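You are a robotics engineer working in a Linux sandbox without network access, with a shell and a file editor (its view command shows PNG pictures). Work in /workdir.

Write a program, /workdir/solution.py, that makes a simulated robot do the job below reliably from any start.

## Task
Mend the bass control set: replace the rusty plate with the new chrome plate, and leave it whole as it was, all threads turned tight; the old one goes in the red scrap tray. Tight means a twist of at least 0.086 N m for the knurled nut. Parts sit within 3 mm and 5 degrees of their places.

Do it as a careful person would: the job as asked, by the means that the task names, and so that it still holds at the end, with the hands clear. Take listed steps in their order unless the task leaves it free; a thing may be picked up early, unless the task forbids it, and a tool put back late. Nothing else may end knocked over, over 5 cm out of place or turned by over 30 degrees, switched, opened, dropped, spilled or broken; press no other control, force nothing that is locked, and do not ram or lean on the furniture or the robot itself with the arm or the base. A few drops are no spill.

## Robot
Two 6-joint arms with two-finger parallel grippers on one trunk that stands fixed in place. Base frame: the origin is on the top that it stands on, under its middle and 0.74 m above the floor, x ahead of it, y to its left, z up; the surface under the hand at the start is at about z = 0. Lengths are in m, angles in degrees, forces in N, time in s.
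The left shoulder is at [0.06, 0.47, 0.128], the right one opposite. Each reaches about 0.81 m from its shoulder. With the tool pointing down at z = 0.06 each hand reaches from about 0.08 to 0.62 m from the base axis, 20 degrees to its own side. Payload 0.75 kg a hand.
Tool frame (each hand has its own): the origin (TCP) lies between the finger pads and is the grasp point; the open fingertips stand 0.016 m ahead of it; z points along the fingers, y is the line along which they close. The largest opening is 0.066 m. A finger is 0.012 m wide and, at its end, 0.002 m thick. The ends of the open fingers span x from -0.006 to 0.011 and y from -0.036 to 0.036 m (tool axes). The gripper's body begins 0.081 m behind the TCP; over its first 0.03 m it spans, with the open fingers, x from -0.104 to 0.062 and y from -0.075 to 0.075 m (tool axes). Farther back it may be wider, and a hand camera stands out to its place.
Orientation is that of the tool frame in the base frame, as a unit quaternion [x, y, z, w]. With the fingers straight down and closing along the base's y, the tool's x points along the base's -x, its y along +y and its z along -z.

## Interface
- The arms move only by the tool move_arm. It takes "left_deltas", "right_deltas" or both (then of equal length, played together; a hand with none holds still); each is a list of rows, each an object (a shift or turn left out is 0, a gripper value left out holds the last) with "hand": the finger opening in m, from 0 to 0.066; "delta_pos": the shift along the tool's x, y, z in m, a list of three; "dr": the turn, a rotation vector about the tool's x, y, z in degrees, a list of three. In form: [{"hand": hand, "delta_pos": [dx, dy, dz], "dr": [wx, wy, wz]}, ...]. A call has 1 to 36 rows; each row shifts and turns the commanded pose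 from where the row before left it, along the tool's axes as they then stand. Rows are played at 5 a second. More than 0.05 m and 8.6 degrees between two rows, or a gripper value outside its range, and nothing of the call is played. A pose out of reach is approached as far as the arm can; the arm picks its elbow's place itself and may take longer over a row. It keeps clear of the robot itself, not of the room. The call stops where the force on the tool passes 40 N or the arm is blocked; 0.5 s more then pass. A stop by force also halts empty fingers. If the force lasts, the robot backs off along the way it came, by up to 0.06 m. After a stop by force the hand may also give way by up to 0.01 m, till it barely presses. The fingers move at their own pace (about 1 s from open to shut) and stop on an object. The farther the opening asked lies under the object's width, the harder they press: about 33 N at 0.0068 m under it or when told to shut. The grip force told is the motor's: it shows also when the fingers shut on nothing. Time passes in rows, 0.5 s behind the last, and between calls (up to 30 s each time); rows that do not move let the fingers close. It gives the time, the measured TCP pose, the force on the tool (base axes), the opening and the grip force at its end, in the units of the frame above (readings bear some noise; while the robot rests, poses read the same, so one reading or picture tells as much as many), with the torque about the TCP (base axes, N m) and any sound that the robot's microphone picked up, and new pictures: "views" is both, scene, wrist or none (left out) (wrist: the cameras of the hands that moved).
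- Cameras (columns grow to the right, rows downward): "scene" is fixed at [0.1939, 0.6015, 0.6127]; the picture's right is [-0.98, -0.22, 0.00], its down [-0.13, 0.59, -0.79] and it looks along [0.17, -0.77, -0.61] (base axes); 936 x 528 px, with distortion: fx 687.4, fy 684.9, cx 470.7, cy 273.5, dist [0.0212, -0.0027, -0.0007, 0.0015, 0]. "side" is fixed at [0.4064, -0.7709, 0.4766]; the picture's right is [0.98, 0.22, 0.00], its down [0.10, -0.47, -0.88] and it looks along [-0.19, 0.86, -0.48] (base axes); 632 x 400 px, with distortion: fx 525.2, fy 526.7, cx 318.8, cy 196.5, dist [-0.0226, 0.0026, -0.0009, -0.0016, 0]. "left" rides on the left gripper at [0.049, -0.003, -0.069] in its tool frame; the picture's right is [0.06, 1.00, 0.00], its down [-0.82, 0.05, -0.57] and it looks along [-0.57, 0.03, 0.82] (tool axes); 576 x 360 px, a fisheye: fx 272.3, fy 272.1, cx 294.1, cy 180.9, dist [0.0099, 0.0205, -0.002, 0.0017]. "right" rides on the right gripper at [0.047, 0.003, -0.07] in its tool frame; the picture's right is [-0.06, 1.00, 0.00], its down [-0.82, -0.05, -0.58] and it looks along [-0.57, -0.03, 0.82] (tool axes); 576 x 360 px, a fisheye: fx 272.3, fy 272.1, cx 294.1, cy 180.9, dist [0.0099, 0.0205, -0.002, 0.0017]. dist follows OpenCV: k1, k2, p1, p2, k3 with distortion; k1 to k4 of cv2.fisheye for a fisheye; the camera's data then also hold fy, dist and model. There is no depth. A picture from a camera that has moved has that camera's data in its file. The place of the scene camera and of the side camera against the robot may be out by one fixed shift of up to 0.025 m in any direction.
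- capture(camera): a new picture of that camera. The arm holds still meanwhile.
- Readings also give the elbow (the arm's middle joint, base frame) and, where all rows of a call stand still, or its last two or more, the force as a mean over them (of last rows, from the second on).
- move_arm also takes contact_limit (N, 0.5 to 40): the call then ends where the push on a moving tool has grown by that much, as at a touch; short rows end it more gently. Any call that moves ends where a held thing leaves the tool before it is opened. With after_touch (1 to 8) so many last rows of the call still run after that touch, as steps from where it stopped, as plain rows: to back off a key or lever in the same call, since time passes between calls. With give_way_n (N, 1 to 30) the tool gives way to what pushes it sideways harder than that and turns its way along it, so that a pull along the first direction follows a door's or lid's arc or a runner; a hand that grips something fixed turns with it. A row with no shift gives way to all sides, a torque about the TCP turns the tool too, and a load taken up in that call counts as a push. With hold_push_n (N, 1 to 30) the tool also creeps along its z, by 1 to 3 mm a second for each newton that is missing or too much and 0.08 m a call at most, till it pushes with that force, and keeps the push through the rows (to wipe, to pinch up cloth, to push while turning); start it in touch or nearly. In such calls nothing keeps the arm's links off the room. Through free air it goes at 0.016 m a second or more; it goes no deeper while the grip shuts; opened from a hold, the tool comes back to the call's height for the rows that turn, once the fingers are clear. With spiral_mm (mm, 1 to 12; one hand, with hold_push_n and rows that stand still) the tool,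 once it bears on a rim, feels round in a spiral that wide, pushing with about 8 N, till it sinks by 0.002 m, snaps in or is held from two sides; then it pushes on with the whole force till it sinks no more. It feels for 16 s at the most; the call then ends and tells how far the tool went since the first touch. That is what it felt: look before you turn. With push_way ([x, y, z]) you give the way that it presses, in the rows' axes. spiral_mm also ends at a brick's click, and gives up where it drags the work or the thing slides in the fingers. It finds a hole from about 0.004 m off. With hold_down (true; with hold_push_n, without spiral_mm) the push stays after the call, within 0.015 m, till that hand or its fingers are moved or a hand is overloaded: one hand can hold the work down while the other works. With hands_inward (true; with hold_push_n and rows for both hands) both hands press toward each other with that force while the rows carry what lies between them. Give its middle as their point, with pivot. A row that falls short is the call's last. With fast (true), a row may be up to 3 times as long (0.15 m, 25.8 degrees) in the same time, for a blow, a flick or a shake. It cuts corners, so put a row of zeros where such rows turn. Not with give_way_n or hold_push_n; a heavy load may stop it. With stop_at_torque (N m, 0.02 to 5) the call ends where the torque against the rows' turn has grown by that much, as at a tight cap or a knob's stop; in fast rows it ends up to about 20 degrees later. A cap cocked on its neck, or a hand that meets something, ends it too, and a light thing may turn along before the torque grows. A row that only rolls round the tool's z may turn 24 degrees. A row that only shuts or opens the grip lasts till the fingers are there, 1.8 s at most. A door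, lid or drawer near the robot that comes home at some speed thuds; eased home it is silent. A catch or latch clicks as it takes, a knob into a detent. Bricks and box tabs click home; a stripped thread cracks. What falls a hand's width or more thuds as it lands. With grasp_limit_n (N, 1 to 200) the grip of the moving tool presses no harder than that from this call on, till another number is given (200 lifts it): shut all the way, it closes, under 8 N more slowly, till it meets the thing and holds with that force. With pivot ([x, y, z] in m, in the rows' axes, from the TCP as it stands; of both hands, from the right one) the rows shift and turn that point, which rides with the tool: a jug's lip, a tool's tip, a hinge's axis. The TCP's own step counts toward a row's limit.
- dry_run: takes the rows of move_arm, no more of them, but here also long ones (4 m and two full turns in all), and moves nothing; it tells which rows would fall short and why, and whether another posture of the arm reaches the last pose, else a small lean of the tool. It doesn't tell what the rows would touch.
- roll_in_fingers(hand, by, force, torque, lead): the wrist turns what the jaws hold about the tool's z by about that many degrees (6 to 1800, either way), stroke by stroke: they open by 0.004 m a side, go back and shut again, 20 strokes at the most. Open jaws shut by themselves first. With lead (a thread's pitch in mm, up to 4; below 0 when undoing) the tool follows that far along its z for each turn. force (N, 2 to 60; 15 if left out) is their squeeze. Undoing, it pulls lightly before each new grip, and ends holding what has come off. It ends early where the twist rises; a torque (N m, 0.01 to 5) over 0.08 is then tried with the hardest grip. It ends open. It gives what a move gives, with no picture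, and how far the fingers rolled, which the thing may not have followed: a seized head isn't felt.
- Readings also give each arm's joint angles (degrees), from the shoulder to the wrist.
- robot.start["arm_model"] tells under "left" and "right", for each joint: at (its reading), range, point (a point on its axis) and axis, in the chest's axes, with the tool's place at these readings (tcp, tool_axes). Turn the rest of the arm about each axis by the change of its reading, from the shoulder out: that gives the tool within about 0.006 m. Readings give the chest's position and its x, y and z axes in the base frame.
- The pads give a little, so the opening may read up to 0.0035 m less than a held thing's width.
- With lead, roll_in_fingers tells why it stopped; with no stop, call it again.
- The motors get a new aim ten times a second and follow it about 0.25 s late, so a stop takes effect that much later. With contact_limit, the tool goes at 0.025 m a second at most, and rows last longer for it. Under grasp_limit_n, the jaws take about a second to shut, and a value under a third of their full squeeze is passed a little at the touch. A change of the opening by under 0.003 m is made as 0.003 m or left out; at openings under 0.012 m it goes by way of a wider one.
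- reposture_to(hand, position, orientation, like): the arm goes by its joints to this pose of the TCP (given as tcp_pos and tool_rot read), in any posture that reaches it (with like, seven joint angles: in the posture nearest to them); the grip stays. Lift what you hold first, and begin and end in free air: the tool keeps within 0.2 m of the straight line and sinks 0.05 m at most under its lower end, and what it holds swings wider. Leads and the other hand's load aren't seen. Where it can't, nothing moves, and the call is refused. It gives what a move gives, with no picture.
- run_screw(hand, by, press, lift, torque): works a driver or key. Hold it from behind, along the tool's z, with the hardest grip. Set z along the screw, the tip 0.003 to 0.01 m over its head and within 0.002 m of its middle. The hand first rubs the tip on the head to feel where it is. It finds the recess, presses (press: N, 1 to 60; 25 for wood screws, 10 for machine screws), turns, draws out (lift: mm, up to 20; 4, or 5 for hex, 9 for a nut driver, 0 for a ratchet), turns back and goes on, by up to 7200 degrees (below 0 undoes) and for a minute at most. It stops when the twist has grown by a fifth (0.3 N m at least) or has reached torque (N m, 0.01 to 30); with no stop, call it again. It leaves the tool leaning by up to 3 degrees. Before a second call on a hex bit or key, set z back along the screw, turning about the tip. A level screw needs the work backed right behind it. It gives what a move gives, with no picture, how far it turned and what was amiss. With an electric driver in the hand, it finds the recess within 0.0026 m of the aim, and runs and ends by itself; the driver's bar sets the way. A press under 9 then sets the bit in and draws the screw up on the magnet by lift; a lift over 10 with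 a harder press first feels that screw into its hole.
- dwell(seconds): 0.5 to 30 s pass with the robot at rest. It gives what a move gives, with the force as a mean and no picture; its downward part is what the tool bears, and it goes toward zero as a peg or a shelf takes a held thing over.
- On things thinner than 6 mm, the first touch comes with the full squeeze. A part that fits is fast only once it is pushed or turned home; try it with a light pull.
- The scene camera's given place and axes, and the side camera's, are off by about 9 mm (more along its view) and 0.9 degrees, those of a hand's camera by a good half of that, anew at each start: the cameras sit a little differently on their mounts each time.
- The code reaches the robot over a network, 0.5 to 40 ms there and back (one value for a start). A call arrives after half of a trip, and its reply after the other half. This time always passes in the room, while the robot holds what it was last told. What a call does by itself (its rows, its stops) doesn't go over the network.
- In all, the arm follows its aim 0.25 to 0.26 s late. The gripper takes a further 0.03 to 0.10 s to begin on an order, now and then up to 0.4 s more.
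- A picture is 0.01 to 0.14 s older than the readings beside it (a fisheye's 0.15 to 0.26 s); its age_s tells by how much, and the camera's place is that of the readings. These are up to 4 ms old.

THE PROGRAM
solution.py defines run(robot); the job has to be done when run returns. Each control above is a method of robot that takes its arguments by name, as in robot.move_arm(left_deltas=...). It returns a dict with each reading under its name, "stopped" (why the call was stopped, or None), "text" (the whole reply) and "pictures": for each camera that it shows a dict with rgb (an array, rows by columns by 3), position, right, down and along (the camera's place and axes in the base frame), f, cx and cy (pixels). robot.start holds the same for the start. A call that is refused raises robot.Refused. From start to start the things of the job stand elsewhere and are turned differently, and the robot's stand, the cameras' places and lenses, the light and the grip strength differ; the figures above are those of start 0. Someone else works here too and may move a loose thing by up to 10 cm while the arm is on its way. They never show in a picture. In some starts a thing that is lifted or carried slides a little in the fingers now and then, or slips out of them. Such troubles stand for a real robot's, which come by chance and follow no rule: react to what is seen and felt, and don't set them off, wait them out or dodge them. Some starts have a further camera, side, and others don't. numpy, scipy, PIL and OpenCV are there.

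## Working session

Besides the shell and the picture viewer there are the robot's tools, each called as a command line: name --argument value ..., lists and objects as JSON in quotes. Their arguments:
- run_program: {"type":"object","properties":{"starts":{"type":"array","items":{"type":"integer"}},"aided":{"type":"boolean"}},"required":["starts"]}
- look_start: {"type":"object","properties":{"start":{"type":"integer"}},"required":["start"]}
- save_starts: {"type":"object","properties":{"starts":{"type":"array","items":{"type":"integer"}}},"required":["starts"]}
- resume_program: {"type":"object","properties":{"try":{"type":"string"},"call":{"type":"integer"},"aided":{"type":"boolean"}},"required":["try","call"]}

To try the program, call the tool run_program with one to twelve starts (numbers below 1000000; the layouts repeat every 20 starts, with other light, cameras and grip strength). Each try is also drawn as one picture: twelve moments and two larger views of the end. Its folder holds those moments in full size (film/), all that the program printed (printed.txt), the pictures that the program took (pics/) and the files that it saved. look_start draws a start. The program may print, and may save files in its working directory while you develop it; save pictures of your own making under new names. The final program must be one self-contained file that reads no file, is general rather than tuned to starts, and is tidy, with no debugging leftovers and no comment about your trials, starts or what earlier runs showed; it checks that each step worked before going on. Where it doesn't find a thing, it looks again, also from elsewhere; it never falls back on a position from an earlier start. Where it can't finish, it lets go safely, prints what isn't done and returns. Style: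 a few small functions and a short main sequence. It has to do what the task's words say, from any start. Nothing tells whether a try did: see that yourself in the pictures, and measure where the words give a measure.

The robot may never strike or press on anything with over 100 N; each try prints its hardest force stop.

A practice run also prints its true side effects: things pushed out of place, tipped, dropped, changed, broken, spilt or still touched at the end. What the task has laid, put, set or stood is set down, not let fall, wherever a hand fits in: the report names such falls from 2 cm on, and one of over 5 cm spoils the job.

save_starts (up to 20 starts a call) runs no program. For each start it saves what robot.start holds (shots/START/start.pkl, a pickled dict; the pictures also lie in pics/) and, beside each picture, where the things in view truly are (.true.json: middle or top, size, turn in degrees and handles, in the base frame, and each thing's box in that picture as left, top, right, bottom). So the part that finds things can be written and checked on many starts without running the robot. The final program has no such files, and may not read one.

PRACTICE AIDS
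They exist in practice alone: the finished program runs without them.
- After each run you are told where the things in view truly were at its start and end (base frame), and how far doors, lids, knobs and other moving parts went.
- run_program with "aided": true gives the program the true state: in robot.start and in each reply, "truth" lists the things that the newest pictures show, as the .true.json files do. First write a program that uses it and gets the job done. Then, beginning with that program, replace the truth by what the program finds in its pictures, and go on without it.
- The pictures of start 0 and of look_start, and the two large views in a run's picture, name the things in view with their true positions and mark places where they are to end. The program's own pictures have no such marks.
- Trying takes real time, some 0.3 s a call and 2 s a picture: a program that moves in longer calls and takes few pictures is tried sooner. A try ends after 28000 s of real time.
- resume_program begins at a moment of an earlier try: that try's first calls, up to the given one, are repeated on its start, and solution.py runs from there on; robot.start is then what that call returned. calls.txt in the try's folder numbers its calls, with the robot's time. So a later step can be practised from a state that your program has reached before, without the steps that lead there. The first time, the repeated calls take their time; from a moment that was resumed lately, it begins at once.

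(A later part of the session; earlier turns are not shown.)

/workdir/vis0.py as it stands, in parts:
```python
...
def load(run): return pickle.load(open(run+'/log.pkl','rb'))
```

View /workdir/runs/078_start80006/film.png

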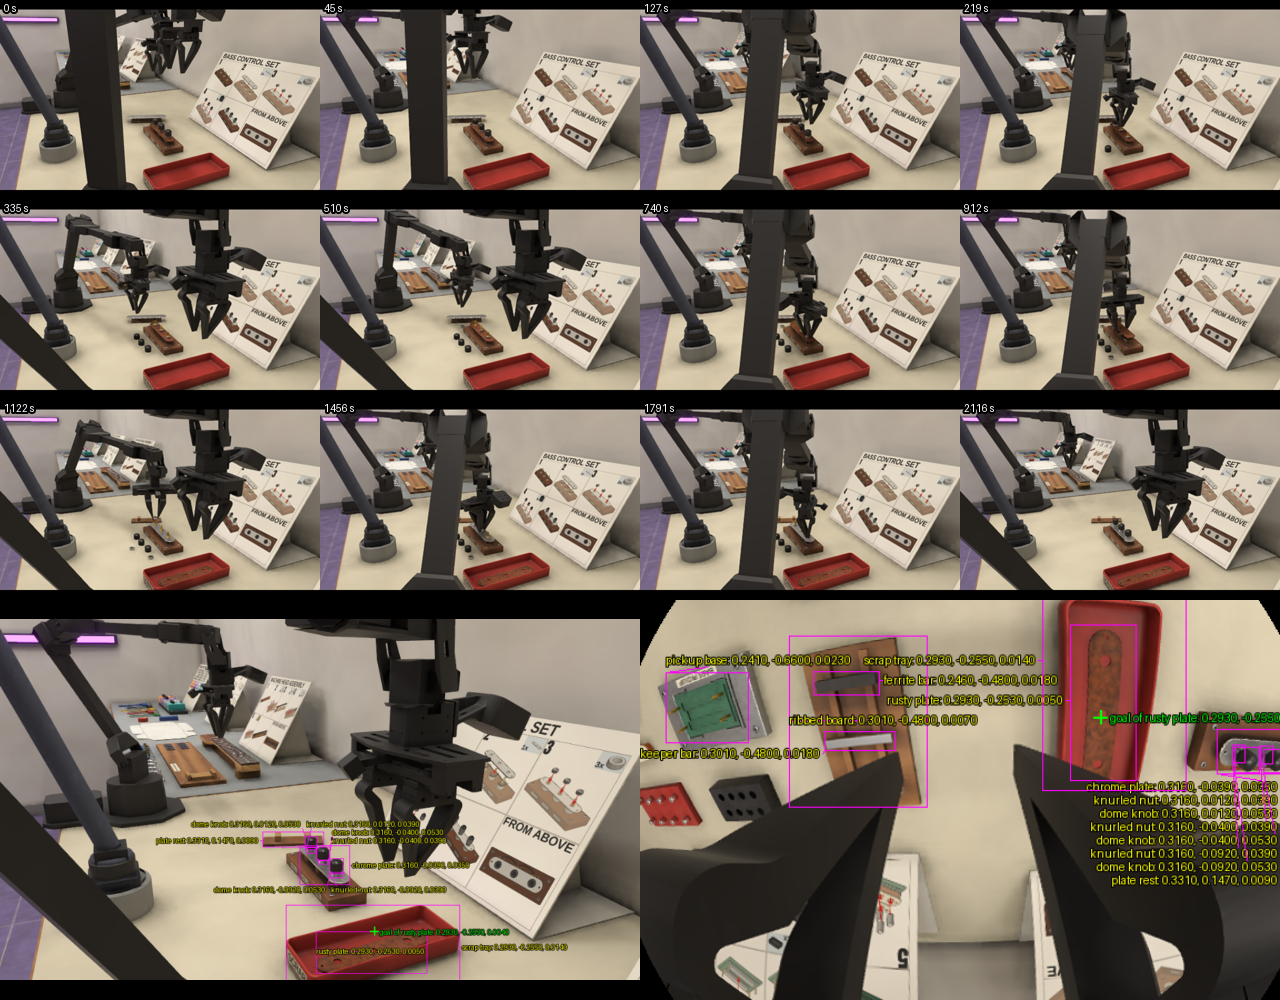

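```bash
cd /workdir; ls runs/078_start80006/pics/*.png | wc -l; ls runs/078_start80006/pics/*.png | xargs -n1 basename | tr '\n' ' '; echo; head -5 runs/078_start80006/calls.txt; cat src/b_arm.py
```

```text
85
000_left.png 000_right.png 000_scene.png 000_side.png 004_left.png 008_left.png 016_right.png 019_right.png 030_left.png 034_left.png 037_left.png 040_left.png 050_right.png 054_right.png 057_right.png 061_right.png 067_right.png 072_right.png 080_left.png 089_right.png 1011_left.png 1019_left.png 1061_left.png 1069_left.png 1071_left.png 1076_left.png 1095_left.png 1135_left.png 1140_left.png 1186_left.png 128_right.png 1318_right.png 1320_right.png 1325_right.png 1343_right.png 1384_right.png 1389_right.png 1444_right.png 1574_right.png 1576_right.png 1581_right.png 1598_right.png 1638_right.png 1643_right.png 1691_right.png 178_right.png 1822_right.png 1824_right.png 1829_right.png 1845_right.png 184_right.png 1885_right.png 1890_right.png 1949_right.png 1951_right.png 1956_right.png 1972_right.png 2012_right.png 2017_right.png 2070_left.png 2072_left.png 2077_left.png 2094_left.png 2133_left.png 2138_left.png 221_right.png 272_right.png 280_left.png 318_left.png 367_left.png 372_left.png 479_left.png 528_left.png 535_right.png 638_right.png 686_right.png 691_right.png 806_right.png 857_right.png 867_right.png 908_right.png 953_right.png 967_left.png 970_left.png 986_left.png 
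1 2.2 s move_arm
2 4.0 s move_arm
3 5.0 s dwell
4 5.0 s capture
5 7.3 s move_arm


# ---------------------------------------------------------------- arms

WRIST = 0.2               # from the TCP back to the wrist joint
REACH = 0.592             # from the shoulder to the wrist, with the elbow still bent
CRUISE = 0.102            # TCP height at which a carried part clears the set
JOINT_STIFFNESS = 245.0   # N m / rad


def over(frame):
    return raised(frame, max(CRUISE - frame.position[2], 0))


def rolled(tool, angle):
    """A tool frame turned about the axis of the held part; clockwise from above is positive."""
    pivot = Frame([GRIP_X, 0, 0], np.eye(3))
    return spun(tool @ pivot, angle) @ pivot.inverse()


def rows_along(path, stride, swing=8):
    rows = []
    for start, end in zip(path, path[1:]):
        spin = turn_vector(start.axes.T @ end.axes)
        count = int(max(norm(end.position - start.position) / stride, norm(spin) / swing)) + 1
        shift = start.inner(end.position) / count
        rows += [{"delta_pos": (shift @ turn(spin * k / count)).tolist(), "dr": (spin / count).tolist()}
                 for k in range(count)]
    return rows


class Arm:
    """One arm: what it was told (aim), what its motors read (read) and where it truly is (tool)."""

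    def __init__(self, robot, side):
        self.robot, self.side = robot, side
        self.sign = 1 if side == "left" else -1
        self.shoulder = np.array([0.06, 0.47 * self.sign, 0.128])
        self.note(robot.start)
        self.aim = self.read
        self.sag = np.zeros(6)                        # from the aim to the reading, at rest
        self.error = np.zeros(6)                      # from the reading to the true frame ...
        self.twist = Frame(np.zeros(3), np.eye(3))    # ... and the last joint's own part of that
        self.drag = 4.0                               # the force that friction shows on the way down
        self.held = self.load = None                  # the part that it carries, and its frame in the tool's
        self.tint, self.views = None, []
        shot = robot.start["pictures"][side]
        axes = Rotation.from_matrix(np.c_[shot["right"], shot["down"], shot["along"]]).as_matrix()
        self.mount = self.read.inverse() @ Frame(shot["position"], axes)

    def note(self, reply):
        self.reply = reply
        self.read = Frame(self["tcp_pos"], Rotation.from_quat(self["tool_rot"]).as_matrix())

    def __getitem__(self, reading):
        return self.reply[f"{self.side}_{reading}"]

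    def heard(self, sound):
        return sound in self.reply["text"]

    @property
    def tool(self):
        return self.true(self.read)

    def true(self, read):
        return read.nudged(self.error) @ self.twist

    def aim_for(self, goal):
        return (goal @ self.twist.inverse()).nudged(-self.error).nudged(-self.sag)

    def correct(self, tool):
        """Learn that the hand is truly at this frame."""
        tilt = Rotation.align_vectors(tool.axes[:, 2], self.read.axes[:, 2])[0]
        self.error = np.r_[tool.position - self.read.position, tilt.as_rotvec(degrees=True)]
        self.twist = self.read.nudged(self.error).inverse() @ tool

    def grip_at(self, thing):
        """The hand's frame that has its load at that frame."""
        return thing @ self.load.inverse()

    def stretch(self, goal):
        """How far the wrist would be from the shoulder."""
        return norm(goal.outer([0, 0, -WRIST]) - self.shoulder)

    def within_reach(self, goal):
        """The goal, drawn toward the shoulder as far as it has to be."""
        inward = (self.shoulder - goal.position) * [1, 1, 0]
        while self.stretch(goal) > REACH:
            goal = Frame(goal.position + 0.02 * inward, goal.axes)
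        return goal

    def bearing(self, frame):
        outward = frame.outer([0, 0, -WRIST]) - self.shoulder
        return np.degrees(np.arctan2(outward[1], outward[0]))

    def wrist_turn(self, frame):
        """The angle that the last joint takes for a frame that points about downward."""
        return wrapped(frame.yaw - self.bearing(frame))

    def route(self, goal):
        """The aims that lead to a true frame, turning the hand the way round that the wrist allows."""
        end = self.aim_for(goal)
        swing = self.wrist_turn(end) + self.bearing(end) - self.wrist_turn(self.aim) - self.bearing(self.aim)
        midway = Frame((self.aim.position + end.position) / 2, yawed(swing / 2) @ self.aim.axes)
        return [self.aim, midway, end] if abs(swing) > 60 else [self.aim, end]

    def reaches(self, goal, margin=0.0):
        """Whether the hand can come down on a frame from above, with that margin toward the trunk."""
        if self.stretch(over(goal)) > REACH or abs(self.wrist_turn(goal)) > 150:
            return False
        goal = Frame(goal.position - margin * goal.position * [1, 1, 0] / norm(goal.position[:2]), goal.axes)
        rows = rows_along(self.route(over(goal)) + [self.aim_for(goal)], stride=1, swing=180)
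        verdict = self.robot.dry_run(**{self.side + "_deltas": rows})["text"]
        return "short" not in verdict

    def play(self, rows, aim, **options):
        """Play rows that end at aim. Tells whether they were all played."""
        for first in range(0, len(rows), 36):
            self.note(self.robot.move_arm(**{self.side + "_deltas": rows[first:first + 36]}, **options))
            whole = not self.reply["stopped"] and "short" not in self.reply["text"]
            if not whole:
                break
        self.aim = aim if whole else self.read.nudged(-self.sag)
        if self.held and ("left the tool" in self.reply["text"] or self["gripper_width"] < self.held.kind.half[0]):
            part, self.held = self.held, None
            part.fell_at(self.tool @ self.load)
            raise Trouble(f"the {part.kind.name} slipped out of the fingers")
        return whole

    def steer(self, aim, stride=0.015):
        """Lead the aim along a straight line to a new one."""
        return self.play(rows_along([self.aim, aim], stride), aim)

    def shift(self, vector):
        return self.steer(self.aim.nudged(np.r_[vector, 0, 0, 0]))

    def move(self, goal):
        path = self.route(goal)
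        return self.play(rows_along(path, stride=0.03), path[-1])

    def rise(self):
        if self.tool.position[2] < CRUISE - 0.005:
            self.shift((CRUISE + 0.012 - self.tool.position[2]) * UP)

    def travel(self, goal):
        """Go over everything to the point above a goal, arriving from above."""
        self.rise()
        if not self.move(raised(over(goal), 0.012)) and not self.reply["stopped"]:
            self.move(raised(over(goal), 0.012))
        self.steer(raised(self.aim, -0.012), stride=0.004)
        self.learn_sag(0.3)

    def learn_sag(self, rate):
        self.sag += rate * (self.read.beyond(self.aim) - self.sag)

    def fingers(self, opening):
        self.held = None
        self.play([{"hand": opening}, {}, {}], self.aim)

    def grasp(self, kind):
        """Shut the fingers. Tells whether they closed on something as wide as that kind."""
        self.fingers(0)
        return self.grips(kind)

    def grips(self, kind):
        return -0.0045 < self["gripper_width"] - 2 * kind.half[0] < 0.002

    def let_go(self, opening):
        self.relax()
        self.fingers(opening)
        self.glide(raised(self.tool, 0.02))
        self.rise()

    def roll(self, angle):
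        count = int(abs(angle) / 23) + 1
        return self.play([{"dr": [0, 0, angle / count]}] * count, rolled(self.aim, angle), pivot=[GRIP_X, 0, 0])

    def relax(self):
        """Take the strain out of shoulder and elbow, so that the hand neither presses nor drifts."""
        for _ in range(2):
            self.note(self.robot.dwell(seconds=0.6))
            wrist = self.read.outer([0, 0, -WRIST])
            axis = np.cross(UP, wrist - self.shoulder)
            change = np.zeros(6)
            for joint in (self.shoulder, self["elbow"]):
                spin = axis * (axis @ np.cross(wrist - joint, self["mean force"])) / (axis @ axis) / JOINT_STIFFNESS
                change += np.r_[np.cross(spin, self.read.position - joint), np.degrees(spin)]
            self.steer(self.aim.nudged(change))

    def glide(self, goal, push=6.0, step=0.0025):
        """Go straight up or down to a true frame in short steps, steering sideways by the readings.

        The joints keep sliding one way, so their friction does not upset the steering. On the way up
        it steers only lightly, as a shaft may still guide the hand.
        Tells whether the goal's height was reached before the hand pushed or pulled that hard.
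        """
        way = np.sign(goal.position[2] - self.tool.position[2])
        limit, steered = self.drag + push, np.zeros(2)
        for _ in range(80):
            miss = goal.beyond(self.tool)
            if way * miss[2] < 0.0009:
                return True
            rise = way * np.clip(abs(miss[2]), 0.001, step * (2 if abs(miss[2]) > 0.02 else 1))
            sideways = np.clip(0.6 * miss[:2] - 0.5 * steered * (way > 0), -abs(rise), abs(rise))
            steered += sideways
            change = np.r_[sideways, rise, 0, 0, np.clip(0.5 * miss[5], -0.6, 0.6) * (way < 0)]
            if not self.steer(self.aim.nudged(change)) or -way * self["wrist_force"][2] > limit:
                break
            if way < 0 and miss[2] < -0.01:
                self.drag += 0.15 * np.clip(self["wrist_force"][2] - self.drag, -1, 1)
                self.learn_sag(0.15)
        return False

    def descend(self, goal, within):
        """Glide down to a true frame, and again from higher up while the hand ends too far beside it."""
        for _ in range(4):
            if self.tool.position[2] < goal.position[2] + 0.01:
                self.shift((goal.position[2] + 0.026 - self.tool.position[2]) * UP)
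            if not self.glide(goal):
                return False
            if norm(goal.beyond(self.tool)[:2]) < within:
                break
        return True

    def touch(self, goal, push=3.5):
        """Come down on something that is expected at a true frame. Returns how much higher it was met."""
        if self.tool.position[2] < goal.position[2] + 0.006 or self.glide(raised(goal, 0.005)):
            self.glide(raised(goal, -0.007), push, step=0.0015)
        return self.tool.position[2] - goal.position[2]

    def skim(self, goal, clearance):
        """Feel for the surface that the fingertips meet at goal, learn its height, and rest just clear of it."""
        above = self.touch(goal)
        if above < 0.009:
            self.error[2] -= above
        reached = above < 0.004 and self.descend(raised(goal, clearance), within=0.0011)
        self.relax()
        return reached

    def press(self, height, push):
        """Go down unsteered, so that a taper can centre the hand: to a height, a push or a snap."""
        for _ in range(40):
            self.shift(-0.0012 * UP)
            if self.tool.position[2] < height or self["wrist_force"][2] > self.drag + push or self.heard("snap"):
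                return

    def wipe(self, vector):
        """Slide along whatever the fingertips touch, pressing lightly on it."""
        self.play(rows_along([self.aim, self.aim.nudged(np.r_[vector, 0, 0, 0])], 0.002), self.aim, hold_push_n=4)
        self.aim = self.read.nudged(-self.sag)

    def align(self, goal):
        """One correction of the hand's turn and of its place in plan."""
        change = goal.beyond(self.tool)
        change[2] = -0.003
        self.steer(self.aim.nudged(change))

    def picture(self):
        self.note(self.robot.dwell(seconds=0.5))
        shot = self.robot.capture(camera=self.side)["pictures"][self.side]
        held = self.held.kind.half if self.held else (0, 0)
        return Picture(shot, self.tool, self.mount, self["gripper_width"], held, self.tint)

    def retire(self):
        """Go to the arm's own side, out of the other's way."""
        self.travel(Frame([0.25, 0.38 * self.sign, 0.2], DOWN))

    def calibrate(self):
        """Place the camera against the fingers, with the bare table behind them."""
        for x, y, pitch in ((0.25, 0.25, 20), (0.22, 0.38, 25), (0.3, 0.15, 30)):
            self.move(Frame([x, y * self.sign, 0.22], turn([0, pitch, 0]) @ DOWN))
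            pictures = []
            for opening in (0.025, 0.066):
                self.fingers(opening)
                pictures.append(self.picture())
            mount, met = fit_mount(self.mount, pictures)
            if met > 0.65:
                self.mount, self.tint = mount, pictures[-1].tint
                return
        raise Trouble(f"the {self.side} camera does not show the fingers")

    def look_around(self, eye):
        """Pictures of the table with the camera at one place high above it, each with the hand's reading."""
        views = []
        self.travel(self.within_reach(Frame(eye - 0.08 * UP, DOWN)))
        for pitch in (-24, -6, 12, 30):
            axes = turn([0, pitch, 0]) @ DOWN
            self.move(self.within_reach(Frame(eye - axes @ self.mount.position, axes)))
            views.append((self.picture(), self.read))
        self.move(self.within_reach(Frame(eye - 0.08 * UP, DOWN)))
        return views
```

```bash
cd /workdir && python3 - <<'EOF'
import cv2, numpy as np
d='runs/078_start80006/pics/'
names=['089','128','178','1822','1824','1829','1845','1885','1890']
ims=[]
for n in names:
    im=cv2.imread(d+n+'_right.png'); c=im[70:290,150:440]
    c=cv2.resize(c,None,fx=1.5,fy=1.5,interpolation=cv2.INTER_CUBIC)
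    c=np.uint8(255*(c/255.)**0.6)
    cv2.putText(c,n,(5,20),0,0.7,(0,0,255),2); ims.append(c)
cv2.imwrite('knob80006.png',np.vstack([np.hstack(ims[i:i+3]) for i in (0,3,6)]))
EOF
```

```text
(no output)
```

View /workdir/knob80006.png

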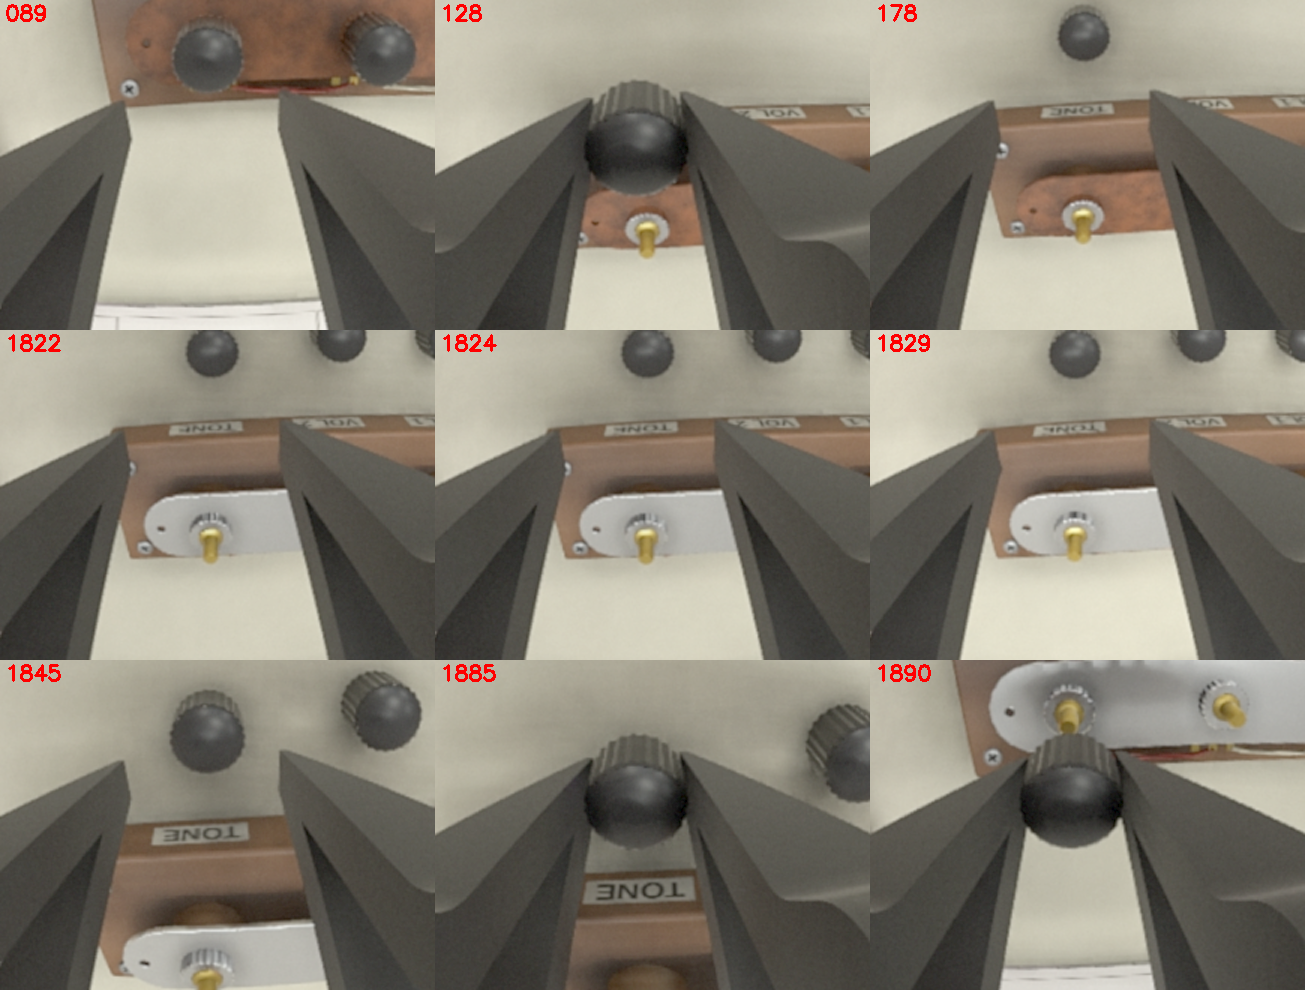

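```bash
cd /workdir && ls runs | grep -E '^07[0-5]' | tr '\n' ' '; echo; cat > kw.py <<'EOF'
import sys,glob,pickle,re,numpy as np
for f in sorted(sum((glob.glob('runs/%s*/log.pkl'%b) for b in sys.argv[1:]),[])):
    run=f.split('/')[1]; L=pickle.load(open(f,'rb'))['log']; T=open(f.replace('log.pkl','trace.txt')).read().split('\n')
    marks=[(int(l[:5]),l[5:].strip()) for l in T if re.match(r'\s*\d+ +(>>|grasp|touch|press)',l)]
    out=[]
    for n,m in marks:
        if m.startswith('grasp True'):
            prev=[x for k,x in marks if k<=n and x.startswith('>> carry')]
            if not prev or 'knob' not in prev[-1]: continue
            side='left' if m.split()[2]=='l' else 'right'; W=[]
            for r in L[n-1:]:
                if r['name'] in('capture','dry_run'): continue
                rows=r['k'].get(side+'_deltas',[{}])
                if r['n']>n and 'hand' in rows[0]: break
                W.append((r['n'],r['r'][side+'_gripper_width']*1e3,r['r'][side+'_tcp_pos'][2]*1e3))
            w=np.array([x[1] for x in W])
            out.append('%.1f/%.1f'%(np.median(w[:3]),np.ptp(w)))
            if np.ptp(w)>0.5:
                j=np.argmax(abs(np.diff(w))); out[-1]+='*(n%d+%d of %d z%.0f)'%(n,W[j+1][0]-n,len(W),W[j+1][2])
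    print(run,' '.join(out))
EOF
python3 kw.py 070 075
```

```text
070_start100 070_start103 070_start104 070_start105 070_start106 070_start107 070_start108 070_start109 070_start110 070_start115 070_start118 070_start122 071_start105 072_start200 072_start201 072_start202 072_start203 072_start204 072_start205 072_start206 072_start207 072_start211 072_start213 072_start216 072_start217 073_start111 073_start112 073_start113 073_start114 073_start116 073_start117 073_start119 073_start120 073_start121 073_start123 073_start124 073_start125 074_start126 074_start127 074_start128 074_start129 074_start130 074_start135 074_start138 074_start141416 074_start142 074_start27182 074_start3141 074_start57713 075_start125 075_start135 075_start142 
070_start100 18.7/0.0 18.7/0.0 18.7/0.0 18.7/0.0 18.7/1.1*(n2027+89 of 135 z92) 18.7/1.1*(n2241+28 of 51 z71)
070_start103 18.9/0.0 18.9/0.0 18.9/0.0 18.9/0.0 18.9/0.0 18.9/0.0
070_start104 18.9/0.0 18.9/0.0 18.9/0.0 18.9/0.0 18.9/0.0 18.9/0.0
070_start105 18.8/0.0 18.8/0.0 18.8/0.0 18.8/0.8*(n2139+5 of 43 z23) 18.8/0.0 18.8/0.0
070_start106 18.8/0.0 18.8/0.0 18.8/0.0 18.8/0.0 18.8/0.0 18.8/0.0
070_start107 18.9/0.0 18.9/0.0 18.9/0.0 18.9/0.0 18.9/0.0 18.9/0.0
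070_start108 18.9/0.0 18.9/0.0 18.9/0.0 18.9/0.0 18.9/0.0 18.9/0.0
070_start109 18.9/0.0 18.9/0.0 18.9/0.0 18.9/0.0 18.9/0.0 18.9/0.0
070_start110 18.7/0.0 18.7/0.0 18.7/0.0 18.7/0.0 18.7/0.0 18.7/0.0
070_start115 18.9/0.0 18.9/0.6*(n177+14 of 45 z115) 18.9/0.0 18.9/0.0 18.9/0.0 18.9/0.0
070_start118 18.9/0.0 18.9/0.0 18.9/0.0 18.9/0.0 18.9/0.0 18.9/0.0
070_start122 18.9/0.0 18.9/0.0 18.9/0.0 18.9/0.0 18.9/0.0 18.9/0.0
075_start125 18.9/0.0 18.9/0.0 18.9/0.0 17.8/0.0 18.9/0.0 18.9/0.0
075_start135 18.7/0.2 19.1/0.0 18.7/0.0 19.1/0.4 18.7/0.0 18.7/0.0
075_start142 18.8/0.0 19.0/0.0 18.8/0.0 18.8/0.0 18.9/0.1 18.8/0.0
```

```bash
cd /workdir && cmp solution.py runs/078_start77779/solution.py && echo "solution.py is the file that was last run"; grep -nE "^(import|from) |open\(|pickle|truth|imread|imwrite" solution.py
```

```text
solution.py is the file that was last run
6:from collections import namedtuple
7:from contextlib import suppress
9:import cv2
10:import numpy as np
11:from scipy.ndimage import gaussian_filter, gaussian_filter1d, map_coordinates
12:from scipy.spatial.transform import Rotation
```

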